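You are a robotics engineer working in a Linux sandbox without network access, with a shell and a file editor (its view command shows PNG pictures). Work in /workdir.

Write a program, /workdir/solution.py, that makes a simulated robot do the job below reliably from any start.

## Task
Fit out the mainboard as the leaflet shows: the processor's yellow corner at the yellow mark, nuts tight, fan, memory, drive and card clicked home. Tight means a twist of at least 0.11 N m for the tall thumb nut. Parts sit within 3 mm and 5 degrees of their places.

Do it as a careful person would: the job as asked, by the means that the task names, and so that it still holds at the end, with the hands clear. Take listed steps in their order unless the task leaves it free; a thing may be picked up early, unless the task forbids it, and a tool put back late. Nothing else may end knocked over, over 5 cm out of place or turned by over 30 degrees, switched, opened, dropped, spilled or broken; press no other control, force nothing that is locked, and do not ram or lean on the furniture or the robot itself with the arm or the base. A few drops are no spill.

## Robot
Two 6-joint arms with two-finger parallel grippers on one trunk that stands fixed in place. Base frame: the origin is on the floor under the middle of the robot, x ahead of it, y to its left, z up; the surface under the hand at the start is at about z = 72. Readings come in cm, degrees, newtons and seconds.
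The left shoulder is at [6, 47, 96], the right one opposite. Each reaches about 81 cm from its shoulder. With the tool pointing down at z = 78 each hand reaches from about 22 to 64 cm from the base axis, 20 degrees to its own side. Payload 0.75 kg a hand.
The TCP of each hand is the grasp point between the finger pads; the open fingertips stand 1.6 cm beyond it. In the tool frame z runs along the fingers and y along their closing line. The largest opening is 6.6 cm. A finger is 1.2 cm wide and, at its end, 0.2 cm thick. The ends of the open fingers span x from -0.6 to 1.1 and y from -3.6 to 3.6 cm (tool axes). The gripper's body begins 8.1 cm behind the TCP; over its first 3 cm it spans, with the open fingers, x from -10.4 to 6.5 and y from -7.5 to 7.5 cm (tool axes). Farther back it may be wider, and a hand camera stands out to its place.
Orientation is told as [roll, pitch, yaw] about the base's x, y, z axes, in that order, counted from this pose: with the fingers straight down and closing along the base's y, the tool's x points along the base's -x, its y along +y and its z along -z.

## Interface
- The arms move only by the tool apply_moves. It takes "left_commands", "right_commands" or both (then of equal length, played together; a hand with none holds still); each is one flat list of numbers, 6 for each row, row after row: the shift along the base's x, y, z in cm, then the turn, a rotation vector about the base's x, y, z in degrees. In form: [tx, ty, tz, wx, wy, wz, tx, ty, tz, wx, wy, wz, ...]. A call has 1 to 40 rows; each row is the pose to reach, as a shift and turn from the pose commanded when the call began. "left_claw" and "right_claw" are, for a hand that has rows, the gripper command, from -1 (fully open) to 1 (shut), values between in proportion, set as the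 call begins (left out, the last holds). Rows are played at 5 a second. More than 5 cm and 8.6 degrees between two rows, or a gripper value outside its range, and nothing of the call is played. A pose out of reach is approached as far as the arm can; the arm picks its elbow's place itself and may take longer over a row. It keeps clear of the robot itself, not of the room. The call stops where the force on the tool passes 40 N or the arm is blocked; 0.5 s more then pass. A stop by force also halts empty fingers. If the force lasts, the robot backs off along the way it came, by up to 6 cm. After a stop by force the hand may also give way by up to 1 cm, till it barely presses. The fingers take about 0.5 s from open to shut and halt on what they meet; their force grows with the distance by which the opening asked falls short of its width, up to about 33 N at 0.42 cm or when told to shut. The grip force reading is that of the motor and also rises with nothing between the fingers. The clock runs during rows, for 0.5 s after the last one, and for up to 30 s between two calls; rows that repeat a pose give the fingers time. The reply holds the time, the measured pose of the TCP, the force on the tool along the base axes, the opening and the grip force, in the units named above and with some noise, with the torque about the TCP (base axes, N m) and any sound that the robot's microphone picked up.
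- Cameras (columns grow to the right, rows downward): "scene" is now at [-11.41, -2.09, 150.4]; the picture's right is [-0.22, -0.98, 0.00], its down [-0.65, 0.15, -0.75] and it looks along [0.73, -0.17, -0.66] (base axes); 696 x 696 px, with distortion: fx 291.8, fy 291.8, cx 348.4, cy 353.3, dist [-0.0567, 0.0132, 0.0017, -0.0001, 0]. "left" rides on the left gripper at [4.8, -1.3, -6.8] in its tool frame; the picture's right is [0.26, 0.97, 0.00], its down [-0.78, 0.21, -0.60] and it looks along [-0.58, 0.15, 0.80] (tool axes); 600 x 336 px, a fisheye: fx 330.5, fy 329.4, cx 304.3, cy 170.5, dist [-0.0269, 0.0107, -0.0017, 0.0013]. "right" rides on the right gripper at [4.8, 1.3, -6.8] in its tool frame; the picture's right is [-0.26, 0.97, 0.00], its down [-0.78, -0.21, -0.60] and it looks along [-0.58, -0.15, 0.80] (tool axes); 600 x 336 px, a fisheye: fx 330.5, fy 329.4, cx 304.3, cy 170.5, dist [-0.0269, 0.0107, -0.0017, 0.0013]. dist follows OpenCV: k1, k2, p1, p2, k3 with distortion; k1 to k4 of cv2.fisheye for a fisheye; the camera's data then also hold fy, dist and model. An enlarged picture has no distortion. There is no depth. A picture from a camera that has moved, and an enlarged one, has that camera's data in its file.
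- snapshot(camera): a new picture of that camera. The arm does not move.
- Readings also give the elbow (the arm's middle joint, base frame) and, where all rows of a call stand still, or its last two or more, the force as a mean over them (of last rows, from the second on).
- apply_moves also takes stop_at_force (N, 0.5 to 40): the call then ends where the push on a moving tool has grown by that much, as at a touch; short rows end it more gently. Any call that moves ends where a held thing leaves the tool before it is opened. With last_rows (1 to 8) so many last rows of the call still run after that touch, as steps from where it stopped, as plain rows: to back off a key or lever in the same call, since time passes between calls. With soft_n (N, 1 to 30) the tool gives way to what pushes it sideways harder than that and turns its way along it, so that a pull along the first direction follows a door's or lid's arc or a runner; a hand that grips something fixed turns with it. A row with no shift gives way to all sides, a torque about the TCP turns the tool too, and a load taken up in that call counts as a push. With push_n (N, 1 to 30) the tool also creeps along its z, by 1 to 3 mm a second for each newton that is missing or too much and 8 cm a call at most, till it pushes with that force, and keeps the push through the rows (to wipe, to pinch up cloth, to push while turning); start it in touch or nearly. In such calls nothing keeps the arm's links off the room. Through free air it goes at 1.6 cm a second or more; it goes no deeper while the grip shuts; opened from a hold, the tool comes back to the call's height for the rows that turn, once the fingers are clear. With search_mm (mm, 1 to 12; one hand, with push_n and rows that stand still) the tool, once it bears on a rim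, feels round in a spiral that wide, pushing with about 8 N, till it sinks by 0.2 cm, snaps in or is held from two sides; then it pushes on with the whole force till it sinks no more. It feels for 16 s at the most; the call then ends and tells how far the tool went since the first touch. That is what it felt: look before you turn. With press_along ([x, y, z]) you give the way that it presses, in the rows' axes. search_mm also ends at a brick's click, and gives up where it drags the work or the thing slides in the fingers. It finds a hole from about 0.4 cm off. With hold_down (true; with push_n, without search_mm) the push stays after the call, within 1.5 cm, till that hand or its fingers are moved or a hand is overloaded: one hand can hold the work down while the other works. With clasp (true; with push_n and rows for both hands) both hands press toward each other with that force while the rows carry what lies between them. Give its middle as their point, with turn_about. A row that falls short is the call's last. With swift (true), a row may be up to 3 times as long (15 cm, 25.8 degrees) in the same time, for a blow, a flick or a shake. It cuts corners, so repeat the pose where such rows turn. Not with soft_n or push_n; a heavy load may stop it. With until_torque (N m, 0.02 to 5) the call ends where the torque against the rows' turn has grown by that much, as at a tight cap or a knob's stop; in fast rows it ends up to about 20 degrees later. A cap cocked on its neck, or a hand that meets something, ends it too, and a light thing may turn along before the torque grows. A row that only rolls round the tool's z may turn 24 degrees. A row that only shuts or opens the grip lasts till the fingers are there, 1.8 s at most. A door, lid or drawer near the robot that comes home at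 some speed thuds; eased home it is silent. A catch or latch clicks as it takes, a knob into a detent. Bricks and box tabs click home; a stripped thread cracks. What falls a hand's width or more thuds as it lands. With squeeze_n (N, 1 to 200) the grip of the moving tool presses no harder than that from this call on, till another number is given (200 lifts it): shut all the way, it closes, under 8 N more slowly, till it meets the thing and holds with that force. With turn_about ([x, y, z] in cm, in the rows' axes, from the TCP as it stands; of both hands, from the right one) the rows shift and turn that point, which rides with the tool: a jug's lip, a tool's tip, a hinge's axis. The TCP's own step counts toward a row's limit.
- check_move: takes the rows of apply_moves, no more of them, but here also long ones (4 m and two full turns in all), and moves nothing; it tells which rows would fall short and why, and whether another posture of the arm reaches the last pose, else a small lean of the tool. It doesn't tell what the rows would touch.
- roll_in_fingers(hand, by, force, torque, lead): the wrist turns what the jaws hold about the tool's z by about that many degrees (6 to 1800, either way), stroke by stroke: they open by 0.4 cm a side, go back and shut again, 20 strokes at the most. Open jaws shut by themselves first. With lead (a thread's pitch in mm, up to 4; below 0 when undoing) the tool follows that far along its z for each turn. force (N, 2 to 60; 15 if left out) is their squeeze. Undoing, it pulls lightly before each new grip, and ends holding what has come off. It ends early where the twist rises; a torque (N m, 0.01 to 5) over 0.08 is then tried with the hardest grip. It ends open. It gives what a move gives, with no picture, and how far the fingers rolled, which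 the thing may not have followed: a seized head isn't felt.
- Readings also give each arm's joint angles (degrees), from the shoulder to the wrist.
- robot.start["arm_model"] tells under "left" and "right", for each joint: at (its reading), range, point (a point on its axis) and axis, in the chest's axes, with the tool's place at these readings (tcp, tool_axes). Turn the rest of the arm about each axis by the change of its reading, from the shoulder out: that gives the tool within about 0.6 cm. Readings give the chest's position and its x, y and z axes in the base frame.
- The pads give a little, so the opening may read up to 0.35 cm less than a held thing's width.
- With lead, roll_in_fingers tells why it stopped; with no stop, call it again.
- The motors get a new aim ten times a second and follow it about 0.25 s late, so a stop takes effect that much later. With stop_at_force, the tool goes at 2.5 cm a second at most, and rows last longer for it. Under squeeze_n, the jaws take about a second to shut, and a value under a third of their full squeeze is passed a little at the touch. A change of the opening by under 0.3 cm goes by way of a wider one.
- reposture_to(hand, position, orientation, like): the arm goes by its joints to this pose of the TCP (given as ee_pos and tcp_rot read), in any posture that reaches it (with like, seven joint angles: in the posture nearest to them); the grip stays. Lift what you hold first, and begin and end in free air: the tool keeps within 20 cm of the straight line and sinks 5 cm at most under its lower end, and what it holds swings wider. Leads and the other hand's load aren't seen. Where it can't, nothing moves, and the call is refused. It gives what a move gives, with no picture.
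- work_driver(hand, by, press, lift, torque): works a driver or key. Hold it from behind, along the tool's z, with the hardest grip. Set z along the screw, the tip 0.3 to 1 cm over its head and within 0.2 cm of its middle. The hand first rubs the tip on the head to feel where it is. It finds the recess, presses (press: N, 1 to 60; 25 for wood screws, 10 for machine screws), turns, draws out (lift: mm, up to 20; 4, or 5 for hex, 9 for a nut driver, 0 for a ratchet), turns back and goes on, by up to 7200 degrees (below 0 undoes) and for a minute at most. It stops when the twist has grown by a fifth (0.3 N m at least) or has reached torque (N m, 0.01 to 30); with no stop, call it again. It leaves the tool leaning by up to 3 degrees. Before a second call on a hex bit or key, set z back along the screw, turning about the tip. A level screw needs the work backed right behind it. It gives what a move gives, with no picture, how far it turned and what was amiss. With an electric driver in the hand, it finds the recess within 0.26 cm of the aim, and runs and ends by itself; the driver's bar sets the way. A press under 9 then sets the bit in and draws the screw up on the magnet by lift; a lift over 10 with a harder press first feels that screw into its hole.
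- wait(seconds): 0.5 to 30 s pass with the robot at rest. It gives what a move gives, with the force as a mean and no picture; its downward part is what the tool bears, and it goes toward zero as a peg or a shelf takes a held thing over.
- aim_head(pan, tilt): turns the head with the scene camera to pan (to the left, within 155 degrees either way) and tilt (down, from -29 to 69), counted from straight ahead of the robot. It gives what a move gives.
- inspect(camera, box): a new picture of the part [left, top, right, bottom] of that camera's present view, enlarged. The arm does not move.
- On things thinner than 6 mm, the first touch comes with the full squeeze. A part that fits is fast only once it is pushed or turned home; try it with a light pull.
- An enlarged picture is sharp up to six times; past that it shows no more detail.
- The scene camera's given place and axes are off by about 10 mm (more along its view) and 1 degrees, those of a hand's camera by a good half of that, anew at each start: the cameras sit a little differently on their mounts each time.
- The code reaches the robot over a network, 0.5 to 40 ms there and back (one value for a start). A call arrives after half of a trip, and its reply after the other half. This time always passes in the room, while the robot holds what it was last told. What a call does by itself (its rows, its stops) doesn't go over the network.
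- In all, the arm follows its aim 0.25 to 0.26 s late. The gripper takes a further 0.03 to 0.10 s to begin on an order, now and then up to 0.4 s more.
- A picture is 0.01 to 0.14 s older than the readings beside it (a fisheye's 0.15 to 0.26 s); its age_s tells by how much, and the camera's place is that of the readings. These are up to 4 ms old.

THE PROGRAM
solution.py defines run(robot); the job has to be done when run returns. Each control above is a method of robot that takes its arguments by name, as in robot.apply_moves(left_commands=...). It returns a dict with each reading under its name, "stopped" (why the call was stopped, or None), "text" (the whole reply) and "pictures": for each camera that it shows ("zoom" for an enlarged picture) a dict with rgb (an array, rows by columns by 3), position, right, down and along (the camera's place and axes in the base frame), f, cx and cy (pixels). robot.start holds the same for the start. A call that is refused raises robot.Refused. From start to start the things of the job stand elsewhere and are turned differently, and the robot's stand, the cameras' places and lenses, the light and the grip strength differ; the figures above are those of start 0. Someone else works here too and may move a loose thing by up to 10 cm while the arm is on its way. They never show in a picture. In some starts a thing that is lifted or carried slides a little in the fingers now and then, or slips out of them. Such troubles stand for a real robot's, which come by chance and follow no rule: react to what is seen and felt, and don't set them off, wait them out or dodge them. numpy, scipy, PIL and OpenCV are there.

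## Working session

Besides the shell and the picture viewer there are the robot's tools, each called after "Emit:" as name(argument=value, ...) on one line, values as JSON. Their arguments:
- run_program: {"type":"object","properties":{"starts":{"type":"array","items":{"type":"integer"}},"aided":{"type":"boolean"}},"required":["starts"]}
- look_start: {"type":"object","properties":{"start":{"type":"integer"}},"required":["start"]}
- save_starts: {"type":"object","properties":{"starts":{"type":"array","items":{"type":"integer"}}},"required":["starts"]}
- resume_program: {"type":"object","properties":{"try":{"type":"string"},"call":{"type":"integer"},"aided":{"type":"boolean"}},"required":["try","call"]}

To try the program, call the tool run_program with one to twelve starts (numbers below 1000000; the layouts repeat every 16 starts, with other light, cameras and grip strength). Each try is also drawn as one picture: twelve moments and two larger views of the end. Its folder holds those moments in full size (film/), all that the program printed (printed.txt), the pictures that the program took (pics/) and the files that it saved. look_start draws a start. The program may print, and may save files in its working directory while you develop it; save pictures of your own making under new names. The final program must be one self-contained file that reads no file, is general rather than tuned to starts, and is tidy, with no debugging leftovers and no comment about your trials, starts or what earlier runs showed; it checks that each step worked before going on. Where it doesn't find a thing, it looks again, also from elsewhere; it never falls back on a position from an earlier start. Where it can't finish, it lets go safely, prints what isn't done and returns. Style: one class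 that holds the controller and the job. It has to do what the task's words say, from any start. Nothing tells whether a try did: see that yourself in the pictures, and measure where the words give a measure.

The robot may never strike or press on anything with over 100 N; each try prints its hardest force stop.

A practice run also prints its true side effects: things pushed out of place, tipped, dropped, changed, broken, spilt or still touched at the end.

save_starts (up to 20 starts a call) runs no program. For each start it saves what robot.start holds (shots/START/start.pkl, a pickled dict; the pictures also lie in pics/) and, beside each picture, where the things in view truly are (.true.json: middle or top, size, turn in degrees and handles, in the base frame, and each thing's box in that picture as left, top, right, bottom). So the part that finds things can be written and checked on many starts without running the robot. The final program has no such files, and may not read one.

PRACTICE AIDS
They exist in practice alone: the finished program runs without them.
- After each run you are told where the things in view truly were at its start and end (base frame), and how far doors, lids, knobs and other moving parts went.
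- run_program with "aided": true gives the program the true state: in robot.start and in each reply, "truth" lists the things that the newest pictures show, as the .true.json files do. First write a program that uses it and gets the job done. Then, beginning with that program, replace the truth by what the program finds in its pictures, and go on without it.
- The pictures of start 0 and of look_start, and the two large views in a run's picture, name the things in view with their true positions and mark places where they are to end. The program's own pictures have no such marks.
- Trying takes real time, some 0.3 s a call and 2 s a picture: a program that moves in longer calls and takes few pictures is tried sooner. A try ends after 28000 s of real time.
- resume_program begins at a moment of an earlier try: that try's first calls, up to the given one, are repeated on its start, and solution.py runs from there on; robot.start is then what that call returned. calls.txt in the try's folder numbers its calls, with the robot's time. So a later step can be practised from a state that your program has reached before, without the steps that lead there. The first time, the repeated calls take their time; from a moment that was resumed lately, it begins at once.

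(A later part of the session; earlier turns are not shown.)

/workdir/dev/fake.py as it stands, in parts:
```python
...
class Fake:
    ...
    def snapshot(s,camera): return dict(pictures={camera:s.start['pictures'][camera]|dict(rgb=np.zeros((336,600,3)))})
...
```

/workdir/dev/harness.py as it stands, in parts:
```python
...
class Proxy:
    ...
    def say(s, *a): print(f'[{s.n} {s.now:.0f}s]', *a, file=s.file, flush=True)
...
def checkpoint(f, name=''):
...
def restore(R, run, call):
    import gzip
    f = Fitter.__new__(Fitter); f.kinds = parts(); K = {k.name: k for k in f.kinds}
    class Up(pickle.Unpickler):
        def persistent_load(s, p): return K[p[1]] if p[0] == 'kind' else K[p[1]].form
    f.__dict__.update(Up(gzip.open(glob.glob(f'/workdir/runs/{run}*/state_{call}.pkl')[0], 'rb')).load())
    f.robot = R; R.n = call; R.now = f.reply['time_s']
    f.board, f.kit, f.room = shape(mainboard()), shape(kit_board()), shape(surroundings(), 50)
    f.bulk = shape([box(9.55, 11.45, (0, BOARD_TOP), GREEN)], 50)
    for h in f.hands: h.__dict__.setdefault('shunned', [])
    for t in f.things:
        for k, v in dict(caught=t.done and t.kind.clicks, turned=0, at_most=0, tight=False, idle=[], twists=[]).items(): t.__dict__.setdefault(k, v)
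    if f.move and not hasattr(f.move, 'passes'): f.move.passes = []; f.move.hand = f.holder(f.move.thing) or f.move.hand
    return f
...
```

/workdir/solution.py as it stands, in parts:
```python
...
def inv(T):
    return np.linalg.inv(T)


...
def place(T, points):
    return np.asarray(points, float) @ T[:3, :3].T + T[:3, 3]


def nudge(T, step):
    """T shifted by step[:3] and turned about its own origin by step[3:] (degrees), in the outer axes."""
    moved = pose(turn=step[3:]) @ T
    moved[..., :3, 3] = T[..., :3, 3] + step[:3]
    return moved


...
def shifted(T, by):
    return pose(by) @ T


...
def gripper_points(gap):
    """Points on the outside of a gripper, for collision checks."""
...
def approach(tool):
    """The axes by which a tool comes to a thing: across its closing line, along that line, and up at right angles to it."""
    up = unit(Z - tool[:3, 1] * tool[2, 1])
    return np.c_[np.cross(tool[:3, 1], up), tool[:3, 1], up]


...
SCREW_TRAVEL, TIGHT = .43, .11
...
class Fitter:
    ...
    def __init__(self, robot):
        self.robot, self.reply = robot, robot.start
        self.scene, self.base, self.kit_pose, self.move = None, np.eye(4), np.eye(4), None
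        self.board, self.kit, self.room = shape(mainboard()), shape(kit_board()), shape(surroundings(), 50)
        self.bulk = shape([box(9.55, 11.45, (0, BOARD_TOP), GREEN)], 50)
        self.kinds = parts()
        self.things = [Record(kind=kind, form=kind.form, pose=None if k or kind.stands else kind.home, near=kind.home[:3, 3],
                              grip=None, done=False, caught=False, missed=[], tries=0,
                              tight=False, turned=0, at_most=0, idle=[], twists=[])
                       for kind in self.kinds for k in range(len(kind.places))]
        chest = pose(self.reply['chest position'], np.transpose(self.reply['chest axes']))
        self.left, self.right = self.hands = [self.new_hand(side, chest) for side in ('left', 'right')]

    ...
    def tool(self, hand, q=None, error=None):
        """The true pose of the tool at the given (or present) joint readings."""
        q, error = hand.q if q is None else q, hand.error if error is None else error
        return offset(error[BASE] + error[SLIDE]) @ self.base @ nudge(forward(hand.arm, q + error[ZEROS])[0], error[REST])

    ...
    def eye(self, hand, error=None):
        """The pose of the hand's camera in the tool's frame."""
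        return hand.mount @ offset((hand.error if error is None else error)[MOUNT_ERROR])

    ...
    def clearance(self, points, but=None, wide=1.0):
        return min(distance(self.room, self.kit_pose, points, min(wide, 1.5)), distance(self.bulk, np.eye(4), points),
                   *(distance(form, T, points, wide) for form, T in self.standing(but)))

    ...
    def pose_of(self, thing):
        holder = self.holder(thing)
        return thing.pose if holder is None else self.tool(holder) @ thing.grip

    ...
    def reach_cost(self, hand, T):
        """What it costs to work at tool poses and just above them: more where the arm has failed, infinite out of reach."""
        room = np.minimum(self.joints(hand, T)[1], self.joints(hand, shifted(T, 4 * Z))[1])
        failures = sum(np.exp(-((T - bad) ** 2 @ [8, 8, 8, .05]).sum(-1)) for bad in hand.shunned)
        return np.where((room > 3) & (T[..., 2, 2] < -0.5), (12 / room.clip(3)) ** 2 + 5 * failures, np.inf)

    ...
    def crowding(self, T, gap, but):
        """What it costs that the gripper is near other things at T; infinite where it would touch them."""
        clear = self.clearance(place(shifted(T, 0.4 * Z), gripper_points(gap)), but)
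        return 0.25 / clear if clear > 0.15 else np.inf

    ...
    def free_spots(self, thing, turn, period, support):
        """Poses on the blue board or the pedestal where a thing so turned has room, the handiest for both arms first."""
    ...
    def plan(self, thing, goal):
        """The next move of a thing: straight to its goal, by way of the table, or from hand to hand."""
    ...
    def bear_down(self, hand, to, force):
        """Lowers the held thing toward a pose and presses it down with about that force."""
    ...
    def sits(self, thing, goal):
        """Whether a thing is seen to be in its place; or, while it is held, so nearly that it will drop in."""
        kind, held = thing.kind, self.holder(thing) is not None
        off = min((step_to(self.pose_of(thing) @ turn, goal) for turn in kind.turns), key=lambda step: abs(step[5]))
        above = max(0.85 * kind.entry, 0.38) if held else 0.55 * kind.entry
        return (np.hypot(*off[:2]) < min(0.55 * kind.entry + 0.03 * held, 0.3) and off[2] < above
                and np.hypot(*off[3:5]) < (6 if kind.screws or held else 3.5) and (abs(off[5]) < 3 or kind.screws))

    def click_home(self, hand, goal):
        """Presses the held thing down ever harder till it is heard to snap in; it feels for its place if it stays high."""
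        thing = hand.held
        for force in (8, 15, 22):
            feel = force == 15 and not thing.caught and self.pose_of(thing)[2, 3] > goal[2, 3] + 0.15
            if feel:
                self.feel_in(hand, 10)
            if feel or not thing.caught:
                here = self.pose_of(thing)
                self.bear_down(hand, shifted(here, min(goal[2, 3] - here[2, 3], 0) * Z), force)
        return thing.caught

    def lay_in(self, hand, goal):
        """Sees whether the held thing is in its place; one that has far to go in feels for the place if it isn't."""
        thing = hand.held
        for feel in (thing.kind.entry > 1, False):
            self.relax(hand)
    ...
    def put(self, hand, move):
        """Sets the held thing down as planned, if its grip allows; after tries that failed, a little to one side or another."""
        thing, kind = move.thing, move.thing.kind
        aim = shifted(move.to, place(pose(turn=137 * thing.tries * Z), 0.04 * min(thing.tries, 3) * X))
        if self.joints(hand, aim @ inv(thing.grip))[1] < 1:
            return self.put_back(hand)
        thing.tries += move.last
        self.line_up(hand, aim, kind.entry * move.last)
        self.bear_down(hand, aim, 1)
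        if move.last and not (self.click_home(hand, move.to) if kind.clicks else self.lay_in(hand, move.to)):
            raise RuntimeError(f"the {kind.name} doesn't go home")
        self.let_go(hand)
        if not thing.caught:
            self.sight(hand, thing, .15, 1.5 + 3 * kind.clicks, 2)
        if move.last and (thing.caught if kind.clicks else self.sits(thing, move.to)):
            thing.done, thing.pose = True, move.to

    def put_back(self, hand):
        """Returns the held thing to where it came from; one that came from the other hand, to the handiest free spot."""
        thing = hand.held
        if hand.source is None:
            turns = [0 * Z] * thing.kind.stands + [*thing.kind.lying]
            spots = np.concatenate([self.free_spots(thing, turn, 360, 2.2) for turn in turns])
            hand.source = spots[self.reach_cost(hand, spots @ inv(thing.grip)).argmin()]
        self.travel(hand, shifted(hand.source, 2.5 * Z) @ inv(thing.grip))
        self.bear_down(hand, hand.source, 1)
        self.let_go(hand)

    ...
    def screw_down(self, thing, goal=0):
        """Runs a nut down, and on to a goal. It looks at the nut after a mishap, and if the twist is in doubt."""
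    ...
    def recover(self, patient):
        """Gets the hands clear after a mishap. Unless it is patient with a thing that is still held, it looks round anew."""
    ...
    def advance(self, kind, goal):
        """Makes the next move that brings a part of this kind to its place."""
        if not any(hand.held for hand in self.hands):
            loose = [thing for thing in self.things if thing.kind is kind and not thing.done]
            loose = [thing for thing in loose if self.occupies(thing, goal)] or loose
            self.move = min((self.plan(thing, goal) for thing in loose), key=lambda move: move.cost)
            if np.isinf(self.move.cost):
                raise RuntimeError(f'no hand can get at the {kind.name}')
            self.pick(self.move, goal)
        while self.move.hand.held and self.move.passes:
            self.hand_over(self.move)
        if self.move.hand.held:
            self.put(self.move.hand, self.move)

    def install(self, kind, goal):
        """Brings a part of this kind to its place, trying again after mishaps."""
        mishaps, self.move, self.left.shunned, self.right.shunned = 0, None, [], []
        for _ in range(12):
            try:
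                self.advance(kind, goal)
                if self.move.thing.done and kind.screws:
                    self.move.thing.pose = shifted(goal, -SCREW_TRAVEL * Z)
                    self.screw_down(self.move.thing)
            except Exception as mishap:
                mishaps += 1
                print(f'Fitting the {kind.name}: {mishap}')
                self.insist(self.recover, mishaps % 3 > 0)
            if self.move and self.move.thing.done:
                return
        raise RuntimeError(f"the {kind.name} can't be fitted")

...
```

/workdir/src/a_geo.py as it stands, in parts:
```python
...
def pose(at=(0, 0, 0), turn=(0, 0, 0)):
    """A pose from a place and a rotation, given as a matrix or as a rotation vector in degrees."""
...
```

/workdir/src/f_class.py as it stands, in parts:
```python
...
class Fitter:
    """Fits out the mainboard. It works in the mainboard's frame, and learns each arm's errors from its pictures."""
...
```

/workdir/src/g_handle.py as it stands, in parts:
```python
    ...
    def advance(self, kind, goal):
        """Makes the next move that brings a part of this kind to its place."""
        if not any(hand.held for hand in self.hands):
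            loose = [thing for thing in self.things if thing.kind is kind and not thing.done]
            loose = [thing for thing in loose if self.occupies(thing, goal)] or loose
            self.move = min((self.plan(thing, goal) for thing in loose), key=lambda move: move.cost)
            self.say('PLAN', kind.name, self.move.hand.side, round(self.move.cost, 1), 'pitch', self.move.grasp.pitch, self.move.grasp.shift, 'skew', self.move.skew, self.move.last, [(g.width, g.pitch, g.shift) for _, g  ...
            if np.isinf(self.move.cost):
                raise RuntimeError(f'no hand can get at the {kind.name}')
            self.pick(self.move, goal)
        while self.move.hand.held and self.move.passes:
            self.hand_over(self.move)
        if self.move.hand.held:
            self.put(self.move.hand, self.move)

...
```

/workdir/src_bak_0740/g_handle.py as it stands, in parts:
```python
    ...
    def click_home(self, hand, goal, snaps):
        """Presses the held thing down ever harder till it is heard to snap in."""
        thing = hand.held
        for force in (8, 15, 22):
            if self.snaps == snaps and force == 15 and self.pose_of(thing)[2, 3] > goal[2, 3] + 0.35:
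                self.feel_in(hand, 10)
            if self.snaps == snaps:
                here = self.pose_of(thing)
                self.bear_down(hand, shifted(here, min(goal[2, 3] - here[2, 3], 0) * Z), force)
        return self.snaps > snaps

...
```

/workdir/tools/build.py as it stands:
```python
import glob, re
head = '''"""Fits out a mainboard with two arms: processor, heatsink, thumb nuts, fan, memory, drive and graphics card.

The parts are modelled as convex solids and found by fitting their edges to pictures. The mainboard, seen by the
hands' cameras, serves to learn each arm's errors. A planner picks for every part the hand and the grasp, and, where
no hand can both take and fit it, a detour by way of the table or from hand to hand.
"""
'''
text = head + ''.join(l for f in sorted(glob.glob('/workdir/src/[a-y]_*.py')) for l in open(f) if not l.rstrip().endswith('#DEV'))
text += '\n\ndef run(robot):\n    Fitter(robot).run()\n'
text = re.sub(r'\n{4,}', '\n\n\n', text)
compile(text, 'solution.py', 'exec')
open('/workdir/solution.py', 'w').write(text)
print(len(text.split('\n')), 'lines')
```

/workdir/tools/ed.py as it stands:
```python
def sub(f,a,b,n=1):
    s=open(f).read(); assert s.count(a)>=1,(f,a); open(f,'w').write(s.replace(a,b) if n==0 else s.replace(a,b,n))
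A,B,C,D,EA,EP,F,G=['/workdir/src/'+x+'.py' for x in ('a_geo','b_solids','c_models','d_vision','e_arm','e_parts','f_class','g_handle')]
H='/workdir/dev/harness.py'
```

View /workdir/view/c103.png

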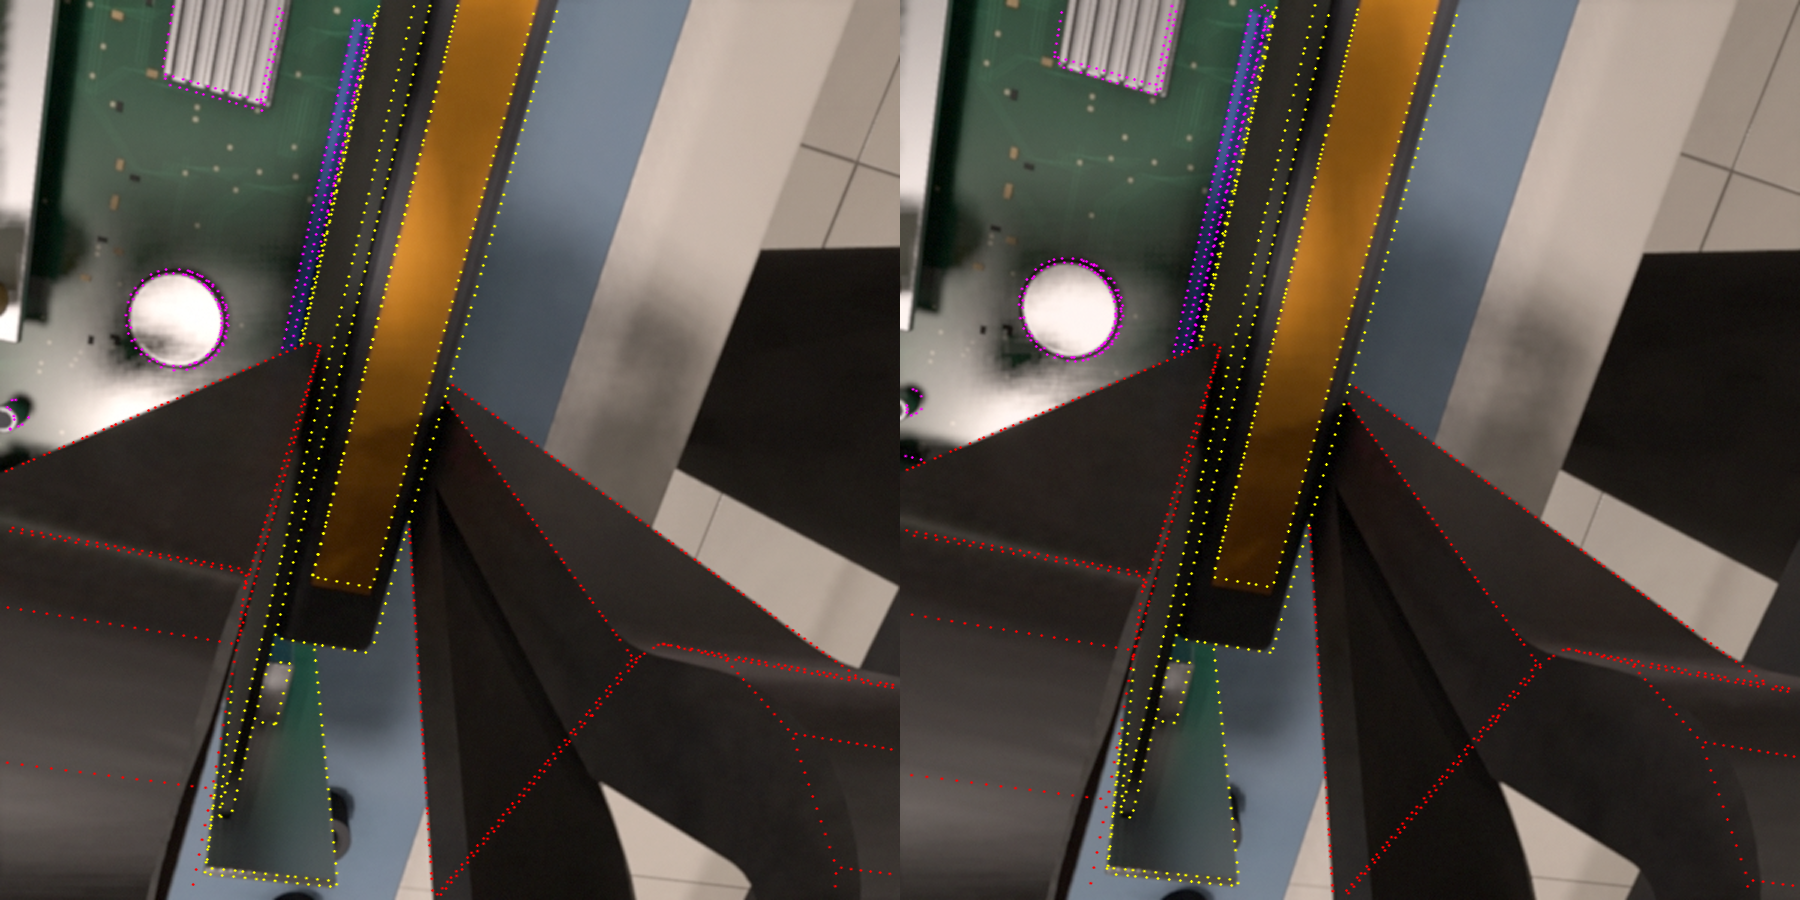

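```bash
cd /workdir; for d in runs/049* runs/048_start35 runs/048_start44; do echo == $d; awk '/checkpoint (stick|drive|card|fan)/{p=1} p' $d/log.txt | grep -v "    follow" | grep "PLAN\|down\|HEARD\|MISHAP\|settled\|apply_moves" | cut -c1-170; done | head -190
```

```text
== runs/049_start53
[1050 1692s] PLAN fan left 4.1 pitch 20 0 skew 0.0 True []
[1065 1730s] settled [ 0.04  0.05 -0.1  -0.04  0.03  0.3 ]
[1066 1732s] down 1 [-0.11 -0.1  -0.01  0.03  0.14  0.13] [4.5, -4.3, 4.5]
[1067 1734s] apply_moves ['heard: snap']
[1067 1734s] HEARD fan True
[1067 1734s] down 8 [ 0.   -0.03  0.02  0.02 -0.04 -0.11] [1.4, 0.2, 2.8]
[1070 1739s] PLAN stick right 2.5 pitch 20 0 skew 0.0 True []
[1088 1778s] settled [ 0.05  0.01  0.11  0.14 -0.08  0.03]
[1089 1780s] down 1 [-0.06 -0.04 -0.12 -0.18  0.1   0.15] [3.2, 2.9, 6.3]
[1090 1782s] apply_moves ['heard: snap']
[1090 1782s] HEARD stick True
[1090 1782s] down 8 [-0.02 -0.01 -0.01  0.08  0.04 -0.14] [3.1, 3.0, 13.5]
[1093 1786s] PLAN stick right 2.3 pitch 10 0 skew 0.0 True []
[1110 1819s] settled [-0.04 -0.07 -0.16 -0.18  0.21 -0.04]
[1111 1821s] apply_moves ['heard: snap']
[1111 1821s] HEARD stick True
[1111 1821s] down 1 [-0.05 -0.08 -0.04 -0.29  0.22  0.  ] [5.0, 4.4, 8.3]
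[1114 1826s] PLAN drive right 1.0 pitch 5 0 skew 0.0 True []
[1117 1836s] PLAN drive right 1.2 pitch 5 0 skew 0.0 True []
[1137 1871s] settled [ 0.01  0.06  0.06  0.    0.09 -0.06]
[1138 1873s] down 1 [-0.06 -0.04 -0.18 -0.18  0.24  0.05] [-14.3, -19.1, 5.8]
[1139 1874s] apply_moves ['heard: snap']
[1139 1874s] HEARD drive True
[1139 1874s] down 8 [-0.01  0.07  0.16 -0.06  0.01 -0.01] [10.4, 15.3, 17.2]
[1142 1879s] PLAN card right 2.3 pitch 20 0 skew 0.0 True []
[1144 1882s] PLAN card right 3.1 pitch 20 0 skew 0.0 True []
[1146 1885s] PLAN card right 3.5 pitch 20 0 skew 0.0 True []
[1148 1888s] PLAN card right 3.1 pitch 20 0 skew 0.0 True []
[1150 1891s] PLAN card right 2.8 pitch 20 0 skew 0.0 True []
[1152 1894s] PLAN card right 3.1 pitch 20 0 skew 0.0 True []
[1154 1897s] PLAN card right 2.4 pitch 20 0 skew 0.0 True []
[1156 1900s] PLAN card right 3.1 pitch 20 0 skew 0.0 True []
[1158 1902s] PLAN card right 3.5 pitch 20 0 skew 0.0 True []
[1160 1905s] PLAN card right 3.2 pitch 20 0 skew 0.0 True []
[1178 1939s] settled [-0.08 -0.04 -0.23 -0.05  0.13 -0.18]
[1179 1941s] down 1 [-0.08 -0.11 -0.4  -0.46  0.13 -0.02] [-3.0, -4.6, 8.2]
[1180 1942s] down 8 [ 0.12  0.19 -0.07  0.07 -0.33 -0.17] [6.2, 7.3, 6.5]
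[1181 1944s] apply_moves ['heard: snap']
[1181 1944s] HEARD card True
[1181 1944s] down 15 [-0.06 -0.09  0.02 -0.3   0.06  0.09] [10.3, 14.1, 13.7]
== runs/049_start57
[521 1070s] PLAN fan left 6.9 pitch 15 0 skew 0.0 False []
[534 1098s] settled [ 0.08  0.01 -0.52 -0.02  0.11 -0.04]
[535 1100s] down 1 [-0.    0.07 -0.15  0.17 -0.16  0.05] [-2.8, 5.2, 6.8]
[539 1105s] PLAN fan right 1.8 pitch 5 0 skew 0.0 True []
[555 1146s] settled [-0.05 -0.05 -0.05 -0.03  0.06 -0.04]
[556 1148s] down 1 [-0.04 -0.03 -0.06 -0.08  0.15 -0.08] [-0.8, -0.5, 4.6]
[557 1150s] apply_moves ['heard: snap']
[557 1150s] HEARD fan True
[557 1150s] down 8 [-0.03 -0.04  0.03 -0.16  0.14 -0.02] [5.6, 7.7, 12.0]
[560 1154s] PLAN stick right 0.8 pitch 0 0 skew 0.0 True []
[576 1190s] settled [-0.   -0.07 -0.   -0.08 -0.15 -0.06]
[577 1192s] down 1 [-0.22 -0.15 -0.36 -0.41  0.45 -0.2 ] [1.8, 1.3, 11.5]
[578 1194s] down 8 [-0.02  0.01 -0.32 -0.02  0.15 -0.27] [1.2, -0.3, 18.0]
[579 1203s] apply_moves ['the right tool went since the first touch: [-0.25, -0.05, -0.38]', 'heard: snap', 'stopped in row 3 (right hand): it sank and bears again, or is
[579 1203s] HEARD stick True
[581 1206s] down 15 [-0.01  0.01  0.   -0.03  0.16 -0.08] [1.9, 0.8, 10.5]
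[584 1210s] PLAN stick right 1.5 pitch -5 0 skew 0.0 True []
[597 1236s] settled [ 0.06  0.    0.01  0.16  0.04 -0.08]
[598 1238s] down 1 [ 0.11  0.01 -0.1   0.03  0.12 -0.03] [-1.0, 0.5, 7.0]
[599 1240s] apply_moves ['heard: snap']
[599 1240s] HEARD stick True
[599 1240s] down 8 [-0.07  0.01 -0.02 -0.15  0.21  0.03] [3.0, 3.6, 10.4]
[601 1242s] apply_moves ['heard: pop']
[601 1242s] HEARD stick False
[603 1244s] PLAN stick right 1.6 pitch 0 0 skew 0.0 True []
[622 1278s] settled [-0.12 -0.1  -0.09 -0.2   0.26 -0.14]
[623 1280s] down 1 [-0.11 -0.01 -0.39 -0.23  0.47 -0.06] [1.8, 0.7, 9.0]
[624 1282s] down 8 [-0.01  0.02 -0.34 -0.05  0.2  -0.18] [-5.7, -4.0, 20.3]
[625 1287s] apply_moves ['the right tool went since the first touch: [-0.09, -0.04, -0.33]', 'heard: snap', 'stopped in row 3 (right hand): it sank and bears again, or is
[625 1287s] HEARD stick True
[627 1290s] down 15 [-0.    0.01 -0.01  0.04  0.07 -0.08] [6.2, 3.7, 10.7]
[630 1295s] PLAN drive right 1.2 pitch 0 0 skew 0.0 True []
[643 1319s] settled [-0.04 -0.    0.04 -0.04  0.18 -0.21]
[644 1321s] down 1 [-0.03  0.07  0.06  0.18  0.03 -0.13] [1.0, 1.1, 5.0]
[645 1323s] apply_moves ['heard: snap']
[645 1323s] HEARD drive True
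[645 1323s] down 8 [-0.    0.01  0.1  -0.06  0.17  0.07] [4.7, 3.6, -2.7]
[648 1327s] PLAN card right 10.6 pitch -10 0 skew 0.0 True [(1.55, np.int64(20), np.float64(-1.6))]
[650 1334s] PLAN card right 11.8 pitch -25 1.6 skew 0.0 True [(1.55, np.int64(15), 0)]
[677 1401s] settled [ 0.01 -0.07  0.16 -0.21 -0.04  0.18]
[678 1403s] down 1 [-0.07  0.26 -0.25  0.65  0.25 -0.01] [-10.2, 18.7, 2.4]
[679 1405s] apply_moves ['heard: snap']
[679 1405s] HEARD card True
[679 1405s] down 8 [ 0.06 -0.01  0.06  0.13 -0.02  0.23] [-9.0, 16.6, 10.9]
== runs/049_start61
[1078 1770s] PLAN fan left 3.7 pitch 20 0 skew 0.0 True []
[1097 1812s] settled [-0.   -0.01 -0.07  0.01  0.   -0.29]
[1098 1813s] apply_moves ['heard: snap']
[1098 1813s] HEARD fan True
[1098 1813s] down 1 [-0.14 -0.04  0.09  0.21  0.24 -0.21] [6.3, -8.2, 10.4]
[1100 1816s] apply_moves ['heard: pop']
[1100 1816s] HEARD fan False
[1102 1818s] PLAN fan left 4.6 pitch -25 0 skew 0.0 True []
[1120 1856s] settled [-0.02  0.04  0.01  0.09 -0.06 -0.22]
[1121 1858s] down 1 [-0.13 -0.01 -0.06  0.25  0.42  0.22] [-9.1, 12.9, 3.6]
[1122 1860s] apply_moves ['heard: snap']
[1122 1860s] HEARD fan True
[1122 1860s] down 8 [-0.06  0.04  0.07  0.15  0.17  0.18] [14.4, -16.5, 9.2]
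[1125 1865s] PLAN stick right 2.5 pitch 20 0 skew 0.0 True []
[1143 1905s] settled [ 0.03  0.06 -0.06  0.09 -0.19  0.03]
[1144 1907s] down 1 [-0.05  0.14 -0.27  0.2  -0.05 -0.13] [1.1, 2.0, 8.2]
[1145 1908s] apply_moves ['heard: snap']
[1145 1908s] HEARD stick True
[1145 1908s] down 8 [ 0.1   0.04  0.09  0.12 -0.24 -0.01] [-7.5, -7.4, 10.2]
[1148 1913s] PLAN stick right 2.3 pitch 10 0 skew 0.0 True []
[1163 1943s] settled [-0.03 -0.03 -0.14 -0.05 -0.07 -0.22]
[1164 1945s] apply_moves ['heard: snap']
[1164 1945s] HEARD stick True
[1164 1945s] down 1 [-0.04  0.05 -0.01  0.19  0.13 -0.14] [5.7, 5.1, 8.3]
[1167 1950s] PLAN drive right 1.0 pitch 5 0 skew 0.0 True []
[1187 1990s] settled [ 0.03 -0.   -0.1   0.05 -0.1   0.09]
[1188 1992s] down 1 [ 0.02  0.1   0.09 -0.12  0.2  -0.3 ] [-8.0, -8.5, 1.9]
[1189 1994s] down 8 [ 0.01  0.    0.03  0.   -0.   -0.01] [-1.5, -0.7, 0.9]
[1190 1996s] apply_moves ['heard: snap']
[1190 1996s] HEARD drive True
[1190 1996s] down 15 [-0.01 -0.03  0.12 -0.13  0.09  0.3 ] [9.2, 10.6, 8.0]
[1193 2001s] PLAN card right 2.3 pitch 20 0 skew 0.0 True []
[1211 2035s] settled [ 0.07  0.01  0.1  -0.2  -0.04  0.01]
[1212 2037s] down 1 [-0.16 -0.42 -0.4  -0.6   0.51  0.13] [-17.1, -19.6, 1.5]
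[1213 2039s] down 8 [ 0.04 -0.1  -0.36 -0.37 -0.27  0.17] [0.6, -0.6, 13.1]
[1214 2051s] apply_moves ['the right tool went since the first touch: [-0.09, -0.49, -0.46]', 'heard: snap', 'stopped in row 3 (right hand): it sank and bears again, or i
[1214 2051s] HEARD card True
[1216 2053s] down 15 [ 0.01 -0.   -0.   -0.12 -0.13  0.03] [2.9, 5.5, 5.7]
== runs/049_start95
[760 1415s] PLAN fan left 3.3 pitch 20 0 skew 0.0 True []
[780 1464s] settled [-0.07  0.03  0.29  0.   -0.04 -0.15]
[781 1466s] apply_moves ['heard: snap']
[781 1466s] HEARD fan True
[781 1466s] down 1 [-0.08 -0.03 -0.04  0.33  0.12  0.09] [-6.2, 7.6, 5.3]
[784 1470s] PLAN stick right 0.9 pitch 5 0 skew 0.0 True []
[800 1506s] settled [-0.05  0.06 -0.02  0.1   0.11  0.04]
[801 1508s] down 1 [-0.02 -0.06 -0.09 -0.15  0.15  0.14] [-5.6, -4.8, 3.2]
[802 1510s] apply_moves ['heard: snap']
[802 1510s] HEARD stick True
[802 1510s] down 8 [-0.01 -0.05  0.04 -0.22 -0.06  0.13] [0.2, -0.7, 8.1]
[805 1514s] PLAN stick right 1.3 pitch -5 0 skew 0.0 True []
[821 1550s] settled [ 0.01 -0.07 -0.1  -0.04 -0.02 -0.08]
[822 1552s] down 1 [ 0.01 -0.04 -0.14 -0.41  0.09 -0.07] [-5.4, -4.4, 4.3]
[823 1554s] apply_moves ['heard: snap']
[823 1554s] HEARD stick True
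[823 1554s] down 8 [ 0.   -0.02 -0.01 -0.01 -0.02  0.08] [1.2, 0.1, 10.9]
[826 1558s] PLAN drive right 0.9 pitch 0 0 skew 0.0 True []
[845 1593s] settled [-0.06 -0.17  0.03 -0.25  0.15  0.02]
[846 1595s] down 1 [-0.03  0.01 -0.26 -0.22  0.16  0.03] [1.8, 2.8, 8.4]
[847 1597s] apply_moves ['heard: snap']
[847 1597s] HEARD drive True
[847 1597s] down 8 [ 0.07  0.07  0.08  0.04 -0.15  0.05] [2.0, 2.3, 12.5]
[850 1601s] PLAN card right 0.7 pitch 5 0 skew 0.0 True []
[865 1630s] settled [ 0.   -0.05  0.1  -0.08  0.09  0.16]
[866 1631s] down 1 [-0.07 -0.17 -0.44 -0.53  0.2   0.14] [-6.2, -7.8, 5.8]
[867 1633s] down 8 [ 0.05 -0.03 -0.26 -0.24 -0.08  0.5 ] [3.7, 3.5, 14.8]
[868 1650s] apply_moves ['the right tool went since the first touch: [-0.03, -0.12, -0.16]']
[870 1653s] down 15 [-0.02 -0.   -0.08 -0.14 -0.09  0.05] [9.1, 11.5, 17.1]
[871 1655s] down 22 [ 0.05 -0.   -0.06 -0.27 -0.13  0.01] [11.0, 16.1, 20.9]
[871 1655s] MISHAP the card doesn't go home
[879 1668s] settled [ 0.05 -0.01  0.04 -0.01 -0.32  0.05]
[880 1670s] down 1 [ 0.04  0.06 -0.06  0.06 -0.24  0.04] [2.3, 2.9, 5.3]
[881 1672s] apply_moves ['heard: snap']
[881 1672s] HEARD card True
[881 1672s] down 8 [-0.06  0.06  0.05  0.03 -0.02  0.09] [7.6, 8.9, 10.1]
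== runs/048_start35
[693 1246s] PLAN fan left 2.0 pitch 10 0 skew 0.0 True []
[707 1275s] settled [-0.04  0.04  0.03  0.15  0.24 -0.21]
[708 1277s] down 1 [-0.06  0.16 -0.18  0.56  0.29 -0.24] [-5.2, 6.0, 4.8]
[709 1279s] apply_moves ['heard: snap']
[709 1279s] HEARD fan True
[709 1279s] down 8 [ 0.04 -0.07  0.17 -0.08 -0.07 -0.15] [-2.2, 2.5, 12.0]
[712 1283s] PLAN stick right 0.7 pitch -5 0 skew 0.0 True []
[729 1320s] settled [-0.03  0.   -0.17 -0.1   0.02  0.15]
[730 1322s] down 1 [-0.02 -0.11 -0.17 -0.28  0.24  0.02] [-4.8, -0.7, 7.0]
[731 1324s] apply_moves ['heard: snap']
[731 1324s] HEARD stick True
[731 1324s] down 8 [ 0.02 -0.04  0.02 -0.12 -0.01 -0.07] [-7.0, -5.6, 10.1]
[734 1329s] PLAN stick right 1.3 pitch 0 0 skew 0.0 True []
[747 1356s] settled [ 0.03  0.08  0.07  0.18 -0.16 -0.07]
[748 1358s] apply_moves ['heard: snap']
[748 1358s] HEARD stick True
[748 1358s] down 1 [-0.08 -0.08 -0.02 -0.19  0.2  -0.04] [3.0, 2.6, 9.8]
[751 1363s] PLAN drive right 0.8 pitch 5 0 skew 0.0 True []
[766 1390s] settled [-0.01  0.02  0.15  0.08  0.03 -0.07]
[767 1392s] down 1 [ 0.01  0.04 -0.05 -0.13 -0.06 -0.13] [0.9, 3.2, 3.7]
[768 1394s] apply_moves ['heard: snap']
[768 1394s] HEARD drive True
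[768 1394s] down 8 [ 0.01  0.04  0.13 -0.09  0.02 -0.06] [4.8, 6.6, 10.5]
[771 1399s] PLAN card right 0.6 pitch 0 0 skew 0.0 True []
[788 1434s] settled [ 0.05  0.02 -0.12  0.02 -0.07  0.16]
[789 1436s] down 1 [-0.14 -0.26 -0.42 -0.64  0.34 -0.1 ] [0.2, -2.4, 6.7]
[790 1438s] down 8 [-0.01 -0.09 -0.17 -0.43  0.06  0.31] [-3.9, -4.1, 13.6]
```

```bash
cd /workdir; export OMP_NUM_THREADS=1 OPENBLAS_NUM_THREADS=1; grep -v "    follow" runs/049_start53/log.txt | awk '/^\[1142 /{p=1} /^\[1164 /{p=0} p' | cut -c1-200 | grep -v learn | head -30
cat > /tmp/e4.py <<'EOF'
exec(open('/workdir/tools/ed.py').read())
sub(G, '''        """What it costs that the gripper is near other things at T; infinite where it would touch them."""
        clear = self.clearance(place(shifted(T, 0.4 * Z), gripper_points(gap)), but)
''', '''        """What it costs that the gripper is near other things at T; infinite where it would touch them beyond its leeway."""
        clear = self.clearance(place(shifted(T, 0.4 * Z), gripper_points(gap)), but) + self.leeway
''')
sub(F, '''        self.scene, self.base, self.kit_pose, self.move = None, np.eye(4), np.eye(4), None
''', '''        self.scene, self.base, self.kit_pose, self.move, self.leeway = None, np.eye(4), np.eye(4), None, 0
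''')
sub(G, '''        """Makes the next move that brings a part of this kind to its place."""
''', '''        """Makes the next move that brings a part of this kind to its place.

        Where no grasp is free, the tapered fingers get leeway to ease in between the part and its neighbours."""
''')
sub(G, '''            self.move = min((self.plan(thing, goal) for thing in loose), key=lambda move: move.cost)
''', '''            for self.leeway in (0, 0.2, 0.4, 0.6, 0.9):
                self.move = min((self.plan(thing, goal) for thing in loose), key=lambda move: move.cost)
                if np.isfinite(self.move.cost):
                    break
''')
sub(G, "self.say('PLAN', kind.name, ", "self.say('PLAN', kind.name, 'leeway', self.leeway, ")
sub(G, '''        """Presses the held thing down ever harder till it is heard to snap in; it feels for its place if it stays high."""
''', '''        """Presses the held thing down ever harder till it is heard to snap in.

        It feels for its place if it stays high, and is rocked on its foot if it is down and still doesn't snap in."""
''')
sub(G, '''0) * Z), force)
        return thing.caught
''', '''0) * Z), force)
        here, (across, along, _) = self.pose_of(thing), approach(self.tool(hand)).T
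        for axis in (across, -across, along, -along) if self.sits(thing, goal) else ():
            if not thing.caught:
                self.bear_down(hand, nudge(here, np.r_[0, 0, 0, 3 * axis]), 15)
        return thing.caught
''')
sub(G, '''        """Sets the held thing down as planned, if its grip allows; after tries that failed, a little to one side or another."""
''', '''        """Sets the held thing down as planned, if its grip allows; after tries that failed, a little to one side or another.

        One that came from the other hand and keeps failing to snap in is left loose in its place, to be taken anew."""
''')
sub(G, '''            raise RuntimeError(f"the {kind.name} doesn't go home")
''', '''            if not (kind.clicks and hand.source is None and thing.tries % 2 == 0 and self.sits(thing, move.to)):
                raise RuntimeError(f"the {kind.name} doesn't go home")
''')
sub(G, '''            turns = [0 * Z] * thing.kind.stands + [*thing.kind.lying]
            spots = np.concatenate([self.free_spots(thing, turn, 360, 2.2) for turn in turns])
            hand.source = spots[self.reach_cost(hand, spots @ inv(thing.grip)).argmin()]
''', '''            spots = np.concatenate([self.free_spots(thing, turn, 360, 2.2) for turn in (0 * Z, *thing.kind.lying)])
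            costs = self.reach_cost(hand, spots @ inv(thing.grip)) + 100 * (spots[:, 2, 2] > 0.9) * (not thing.kind.stands)
            if np.isinf(costs.min()):
                raise RuntimeError(f'there is no room to set the {thing.kind.name} down')
            hand.source = spots[costs.argmin()]
''')
s = open(G).read()
a = s.index("        mishaps, self.move, self.left.shunned"); b = s.index('''        raise RuntimeError(f"the {kind.name} can't be fitted")''')
s = s[:a] + '''        mishaps, troubled, self.move, self.left.shunned, self.right.shunned = 0, False, None, [], []
        for _ in range(40):
            try:
                if troubled:
                    self.recover(mishaps % 3 > 0)
                else:
                    self.advance(kind, goal)
                    if self.move.thing.done and kind.screws:
                        checkpoint(self, 'screw')  #DEV
                        self.move.thing.pose = shifted(goal, -SCREW_TRAVEL * Z)
                        self.screw_down(self.move.thing)
                troubled = False
                if self.move and self.move.thing.done:
                    return
            except Exception as mishap:
                mishaps, troubled = mishaps + 1, True
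                print(f'Fitting the {kind.name}: {mishap}')
                self.say('MISHAP', mishap if isinstance(mishap, RuntimeError) else traceback.format_exc()); assert mishaps < 8 and self.reply['time_s'] < getattr(self, 'cap', 1700)  #DEV
''' + s[b:]
open(G, 'w').write(s)
sub(H, "    for h in f.hands: h.__dict__.setdefault('shunned', [])", "    f.leeway = 0\n    for h in f.hands: h.__dict__.setdefault('shunned', [])")
EOF
python /tmp/e4.py && python tools/build.py && python tools/lint.py; cat runs/053_start3/solution.py
```

```text
[1142 1879s] checkpoint card
[1142 1879s] PLAN card right 2.3 pitch 20 0 skew 0.0 True []
[1144 1882s] sight card False [(0.72, 0.25), (0.71, 0.26)] 1067 [ 1.02 -0.16  0.97 -6.09 -9.01  0.06]
[1144 1882s] PLAN card right 3.1 pitch 20 0 skew 0.0 True []
[1146 1885s] sight card False [(0.73, 0.32), (0.73, 0.31)] 1039 [-0.25  0.19 -0.38  6.89 -1.56  0.57]
[1146 1885s] PLAN card right 3.5 pitch 20 0 skew 0.0 True []
[1148 1888s] sight card False [(0.76, 0.28), (0.77, 0.3)] 1105 [ 0.11 -0.14  0.45 -7.18  1.7  -0.75]
[1148 1888s] PLAN card right 3.1 pitch 20 0 skew 0.0 True []
[1150 1891s] sight card False [(0.76, 0.36), (0.69, 0.34)] 924 [-0.48  0.16 -0.76  6.7   2.01  0.55]
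[1150 1891s] PLAN card right 2.8 pitch 20 0 skew 0.0 True []
[1152 1894s] sight card False [(0.72, 0.23), (0.7, 0.25)] 1090 [ 0.55 -0.06  0.59 -5.6  -2.51 -0.37]
[1152 1894s] PLAN card right 3.1 pitch 20 0 skew 0.0 True []
[1154 1897s] sight card False [(0.69, 0.34), (0.79, 0.4)] 768 [-0.89  0.02 -1.01  5.54  7.17  0.41]
[1154 1897s] PLAN card right 2.4 pitch 20 0 skew 0.0 True []
[1156 1900s] sight card False [(0.81, 0.31), (0.81, 0.31)] 994 [ 1.02 -0.1   1.13 -5.91 -7.03 -0.55]
[1156 1900s] PLAN card right 3.1 pitch 20 0 skew 0.0 True []
[1158 1902s] sight card False [(0.8, 0.37), (0.8, 0.39)] 1059 [-0.32  0.12 -0.39  6.41 -1.39  0.72]
[1158 1902s] PLAN card right 3.5 pitch 20 0 skew 0.0 True []
[1160 1905s] sight card False [(0.68, 0.25), (0.68, 0.26)] 1040 [  0.03  -0.7   -0.63 -10.03   1.52  -0.54]
[1160 1905s] PLAN card right 3.2 pitch 20 0 skew 0.0 True []
[1162 1908s] sight card False [(0.7, 0.33), (0.7, 0.35)] 765 [-0.01  0.32  0.4   3.32  0.54 -0.46]
1913 lines
unused globals {'run'}
stored, never read {None}
methods unused {'__init__'}
self attrs unknown set()
read, never stored {'apply_moves', 'inspect', 'reposture_to', 'aim_head', 'neighbors', 'start', 'equations', 'simplices', 'snapshot'}
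exec(open('/workdir/dev/harness.py').read())
exec(open('/workdir/dev/rounds.py').read())
def run(robot):
    R=Proxy(robot); R.say('wall', time.strftime('%X')); f=Fitter(R); f.cap=1300; f.only=['processor','heatsink','nut']; R.watch=True
    f.cross = [t for t in robot.start['truth'] if t['name']=='test mainboard'][0]['centre'][1] > -15
    f.run(); R.say('wall', time.strftime('%X'))
    pickle.dump(R.log,open('log.pkl','wb'))
```

```bash
cd /workdir; cat > solution.py <<'EOF'
exec(open('/workdir/dev/harness.py').read())
class Lab(Fitter):
    def truth(s, name):
        return [(t['centre'], t['yaw']) for t in s.robot.snapshot(camera='scene')['truth'] if name in t['name']]
    def sight(s, hand, thing, *a):
        r = Fitter.sight(s, hand, thing, *a)
        if s.mode == 'bias' and hand.held is thing and not s.move.passes and np.linalg.norm((s.pose_of(thing) - thing.kind.places[0])[:3, 3]) < 4:
            thing.grip = thing.grip @ pose(turn=(3, -4, 0))
        return r
    def bear_down(s, hand, to, force):
        if s.mode == 'loose' and hand.held.tries in (1, 2): to = shifted(to, .3 * Z)
        Fitter.bear_down(s, hand, to, force)
    def click_home(s, hand, goal):
        thing = hand.held
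        if s.mode == 'loose' and thing.tries < 3 and not thing.caught: return False
        r = Fitter.click_home(s, hand, goal)
        s.say('TRUTH', s.truth('card'), s.truth('stick'))
        if s.mode == 'pop' and r and goal[1, 3] < -8 and thing.tries == 1:
            s.bear_down(hand, nudge(s.pose_of(thing), np.r_[0, 0.1, 0, -11, 0, 0]), 1)
        return r
    def let_go(s, hand):
        Fitter.let_go(s, hand); s.say('LET GO', s.truth('card'), s.truth('stick'))
def run(robot):
    R = Proxy(robot); R.say('wall', time.strftime('%X')); f = Lab(R); f.cap = 330
    x, y = [t for t in robot.start['truth'] if t['name'] == 'test mainboard'][0]['centre'][:2]
    f.mode = 'bias' if x > 48 else 'pop' if x > 43 else 'loose' if y < -8 else 'plain'
    f.only = ['stick'] if f.mode == 'pop' else ['card']; R.say(f.mode)
    f.run(); R.say('wall', time.strftime('%X'))
    pickle.dump(R.log, open('log.pkl', 'wb'))
EOF
```

```text
(no output)
```

Emit:
run_program(starts=[103,106,57,43], aided=true)

```text
start 103: the program ran to its end; ended at 185 s after 84 calls; force stops 0; side effects: none; picture: runs/055_start103/film.png
truly, at the start (base frame, cm): processor middle [37.0, 16.0, 74.4], turned -90.0 degrees; finned heatsink middle [39.8, 36.8, 74.5], turned 116.0 degrees; tall thumb nut middle [23.8, 14.3, 73.9], turned -173.0 degrees; tall thumb nut middle [35.0, 20.4, 75.1], turned -40.0 degrees; tall thumb nut middle [34.2, 24.1, 75.1], turned 175.0 degrees; tall thumb nut middle [24.0, 31.7, 73.9], turned 157.0 degrees; white heatsink fan middle [45.5, 16.0, 73.9], turned -90.0 degrees; red memory stick middle [29.9, -26.5, 75.0], turned -180.0 degrees; red memory stick middle [34.9, -26.5, 75.0], turned -180.0 degrees; plug-in drive middle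 [32.5, -38.0, 75.0], turned -90.0 degrees; graphics card middle [42.8, -32.6, 75.2], turned 109.0 degrees; test mainboard middle [40.3, -3.0, 75.6], turned -90.0 degrees; mainboard leaflet middle [64.5, 8.8, 85.7], turned -93.0 degrees; blue kit board middle [38.5, -3.0, 73.2], turned -90.0 degrees
truly, at the end (base frame, cm): processor middle [37.0, 16.0, 74.4], turned -90.0 degrees; finned heatsink middle [39.8, 36.8, 74.5], turned 116.0 degrees; tall thumb nut middle [23.8, 14.3, 73.9], turned -173.0 degrees; tall thumb nut middle [35.0, 20.4, 75.1], turned -40.0 degrees; tall thumb nut middle [34.2, 24.1, 75.1], turned 175.0 degrees; tall thumb nut middle [24.0, 31.7, 73.9], turned 157.0 degrees; white heatsink fan middle [45.5, 16.0, 73.9], turned -90.0 degrees; red memory stick middle [29.9, -26.5, 75.0], turned -180.0 degrees; red memory stick middle [34.9, -26.5, 75.0], turned -180.0 degrees; plug-in drive middle [32.5, -38.0, 75.0], turned -90.0 degrees; graphics card middle [32.8, 0.5, 78.9], turned -90.0 degrees; solid state drive middle [37.0, -60.0, 72.7], turned -92.0 degrees; laptop battery middle [28.0, -64.0, 72.8], turned -89.0 degrees; blue brush middle [27.0, 71.3, 72.3], turned -82.0 degrees; plastic spudger middle [31.0, 71.0, 72.2], turned -94.0 degrees; alcohol pad middle [39.0, 70.0, 73.4], turned -90.0 degrees
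Fitting the card: the fingers missed the card
Not fitted: processor, heatsink, nut, nut, nut, nut, fan, stick, stick, drive

start 106: the program ran to its end; ended at 187 s after 101 calls; force stops 0; side effects: none; picture: runs/055_start106/film.png
truly, at the start (base frame, cm): processor middle [42.0, 16.0, 74.4], turned -90.0 degrees; finned heatsink middle [50.7, 28.0, 74.6], turned -76.0 degrees; tall thumb nut middle [29.3, 15.2, 73.9], turned -167.0 degrees; tall thumb nut middle [29.5, 19.0, 73.9], turned 49.0 degrees; tall thumb nut middle [34.5, 25.4, 75.1], turned -90.0 degrees; tall thumb nut middle [39.0, 32.5, 75.1], turned -36.0 degrees; white heatsink fan middle [50.5, 16.0, 73.9], turned -90.0 degrees; red memory stick middle [34.9, -26.5, 75.0], turned 180.0 degrees; red memory stick middle [39.9, -26.5, 75.0], turned 180.0 degrees; plug-in drive middle [37.5, -38.0, 75.0], turned -90.0 degrees; graphics card middle [51.5, -38.5, 74.0], turned 32.0 degrees; test mainboard middle [45.3, -3.0, 75.6], turned -90.0 degrees; blue kit board middle [43.5, -3.0, 73.2], turned -90.0 degrees; mainboard leaflet middle [68.6, 7.4, 85.7], turned -90.0 degrees
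truly, at the end (base frame, cm): processor middle [42.0, 16.0, 74.4], turned -90.0 degrees; finned heatsink middle [50.7, 28.0, 74.6], turned -76.0 degrees; tall thumb nut middle [29.3, 15.2, 73.9], turned -167.0 degrees; tall thumb nut middle [29.5, 19.0, 73.9], turned 49.0 degrees; tall thumb nut middle [34.5, 25.4, 75.1], turned -90.0 degrees; tall thumb nut middle [39.0, 32.5, 75.1], turned -36.0 degrees; white heatsink fan middle [50.5, 16.0, 73.9], turned -90.0 degrees; red memory stick middle [46.9, -12.2, 77.2], turned -90.0 degrees; red memory stick middle [46.9, -9.8, 77.2], turned -90.0 degrees; plug-in drive middle [37.5, -38.0, 75.0], turned -90.0 degrees; graphics card middle [51.5, -38.5, 74.0], turned 32.0 degrees; laptop battery middle [33.0, -64.0, 72.8], turned -89.0 degrees; solid state drive middle [42.0, -60.0, 72.7], turned -92.0 degrees; blue brush middle [32.0, 71.3, 72.3], turned -82.0 degrees; blue parts tray middle [37.5, -71.0, 72.9], turned -90.0 degrees; plastic spudger middle [36.0, 71.0, 72.2], turned -94.0 degrees
Not fitted: processor, heatsink, nut, nut, nut, nut, fan, drive, card

start 57: the program ran to its end; ended at 217 s after 101 calls; force stops 0; side effects: none; picture: runs/055_start57/film.png
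truly, at the start (base frame, cm): processor middle [37.0, 6.0, 74.4], turned -90.0 degrees; finned heatsink middle [41.5, 23.8, 74.6], turned 161.0 degrees; tall thumb nut middle [27.2, 0.9, 75.1], turned -165.0 degrees; tall thumb nut middle [31.2, 11.4, 75.1], turned -113.0 degrees; tall thumb nut middle [32.0, 17.0, 75.1], turned 163.0 degrees; tall thumb nut middle [26.7, 22.0, 75.1], turned -172.0 degrees; white heatsink fan middle [45.5, 6.0, 73.9], turned -90.0 degrees; red memory stick middle [29.9, -36.5, 75.0], turned 180.0 degrees; red memory stick middle [34.9, -36.5, 75.0], turned 180.0 degrees; plug-in drive middle [32.4, -48.0, 75.0], turned -90.0 degrees; graphics card middle [50.5, -36.3, 74.0], turned -102.0 degrees; test mainboard middle [40.3, -13.0, 75.6], turned -90.0 degrees; blue kit board middle [38.5, -13.0, 73.2], turned -90.0 degrees; mainboard leaflet middle [62.9, -0.7, 85.7], turned -91.0 degrees
truly, at the end (base frame, cm): processor middle [37.0, 6.0, 74.4], turned -90.0 degrees; finned heatsink middle [41.5, 23.8, 74.6], turned 161.0 degrees; tall thumb nut middle [27.2, 0.9, 75.1], turned -165.0 degrees; tall thumb nut middle [31.2, 11.4, 75.1], turned -113.0 degrees; tall thumb nut middle [32.0, 17.0, 75.1], turned 163.0 degrees; tall thumb nut middle [26.7, 22.0, 75.1], turned -172.0 degrees; white heatsink fan middle [45.5, 6.0, 73.9], turned -90.0 degrees; red memory stick middle [29.9, -36.5, 75.0], turned 180.0 degrees; red memory stick middle [34.9, -36.5, 75.0], turned 180.0 degrees; plug-in drive middle [32.4, -48.0, 75.0], turned -90.0 degrees; graphics card middle [32.8, -9.5, 78.9], turned -90.0 degrees; blue brush middle [27.0, 61.3, 72.3], turned -82.0 degrees; plastic spudger middle [31.0, 61.0, 72.2], turned -94.0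 degrees; alcohol pad middle [39.0, 60.0, 73.4], turned -90.0 degrees; solid state drive middle [37.0, -70.0, 72.7], turned -92.0 degrees; laptop battery middle [28.0, -74.0, 72.8], turned -89.0 degrees
Fitting the card: the card doesn't go home
Not fitted: processor, heatsink, nut, nut, nut, nut, fan, stick, stick, drive

start 43: the program ran to its end; ended at 321 s after 140 calls; force stops 0; side effects: none; picture: runs/055_start43/film.png
truly, at the start (base frame, cm): processor middle [47.0, 11.0, 74.4], turned -90.0 degrees; finned heatsink middle [52.2, 32.5, 74.4], turned -103.0 degrees; tall thumb nut middle [42.3, 7.4, 75.1], turned -114.0 degrees; tall thumb nut middle [40.8, 13.2, 75.1], turned -100.0 degrees; tall thumb nut middle [37.6, 18.3, 75.1], turned -99.0 degrees; tall thumb nut middle [40.6, 29.3, 75.1], turned -167.0 degrees; white heatsink fan middle [53.8, 11.7, 73.9], turned -69.0 degrees; red memory stick middle [39.9, -31.5, 75.0], turned 180.0 degrees; red memory stick middle [44.9, -31.5, 75.0], turned 180.0 degrees; plug-in drive middle [42.5, -43.0, 75.0], turned -90.0 degrees; graphics card middle [53.9, -41.0, 74.7], turned 102.0 degrees; blue kit board middle [48.5, -8.0, 73.2], turned -90.0 degrees; test mainboard middle [50.3, -8.0, 75.6], turned -90.0 degrees
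truly, at the end (base frame, cm): processor middle [47.0, 11.0, 74.4], turned -90.0 degrees; finned heatsink middle [52.2, 32.5, 74.4], turned -103.0 degrees; tall thumb nut middle [42.3, 7.4, 75.1], turned -114.0 degrees; tall thumb nut middle [40.8, 13.2, 75.1], turned -100.0 degrees; tall thumb nut middle [37.6, 18.3, 75.1], turned -99.0 degrees; tall thumb nut middle [38.2, 29.0, 74.0], turned 84.0 degrees; white heatsink fan middle [53.8, 11.7, 73.9], turned -69.0 degrees; red memory stick middle [39.9, -31.5, 75.0], turned 180.0 degrees; red memory stick middle [44.9, -31.5, 75.0], turned 180.0 degrees; plug-in drive middle [42.5, -43.0, 75.0], turned -90.0 degrees; graphics card middle [42.8, -4.5, 78.9], turned -90.0 degrees; blue brush middle [37.0, 66.3, 72.3], turned -82.0 degrees; plastic spudger middle [41.0, 66.0, 72.2], turned -94.0 degrees; laptop battery middle [38.0, -69.0, 72.8], turned -89.0 degrees; solid state drive middle [47.0, -65.0, 72.7], turned -92.0 degrees; alcohol pad middle [49.0, 65.0, 73.4], turned -90.0 degrees
Fitting the card: stopped in row 5 (right hand): the held thing left the tool; the commanded pose is now the measured one
Fitting the card: the card doesn't go home
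Fitting the card: the card isn't where it was
Not fitted: processor, heatsink, nut, nut, nut, nut, fan, stick, stick, drive
```

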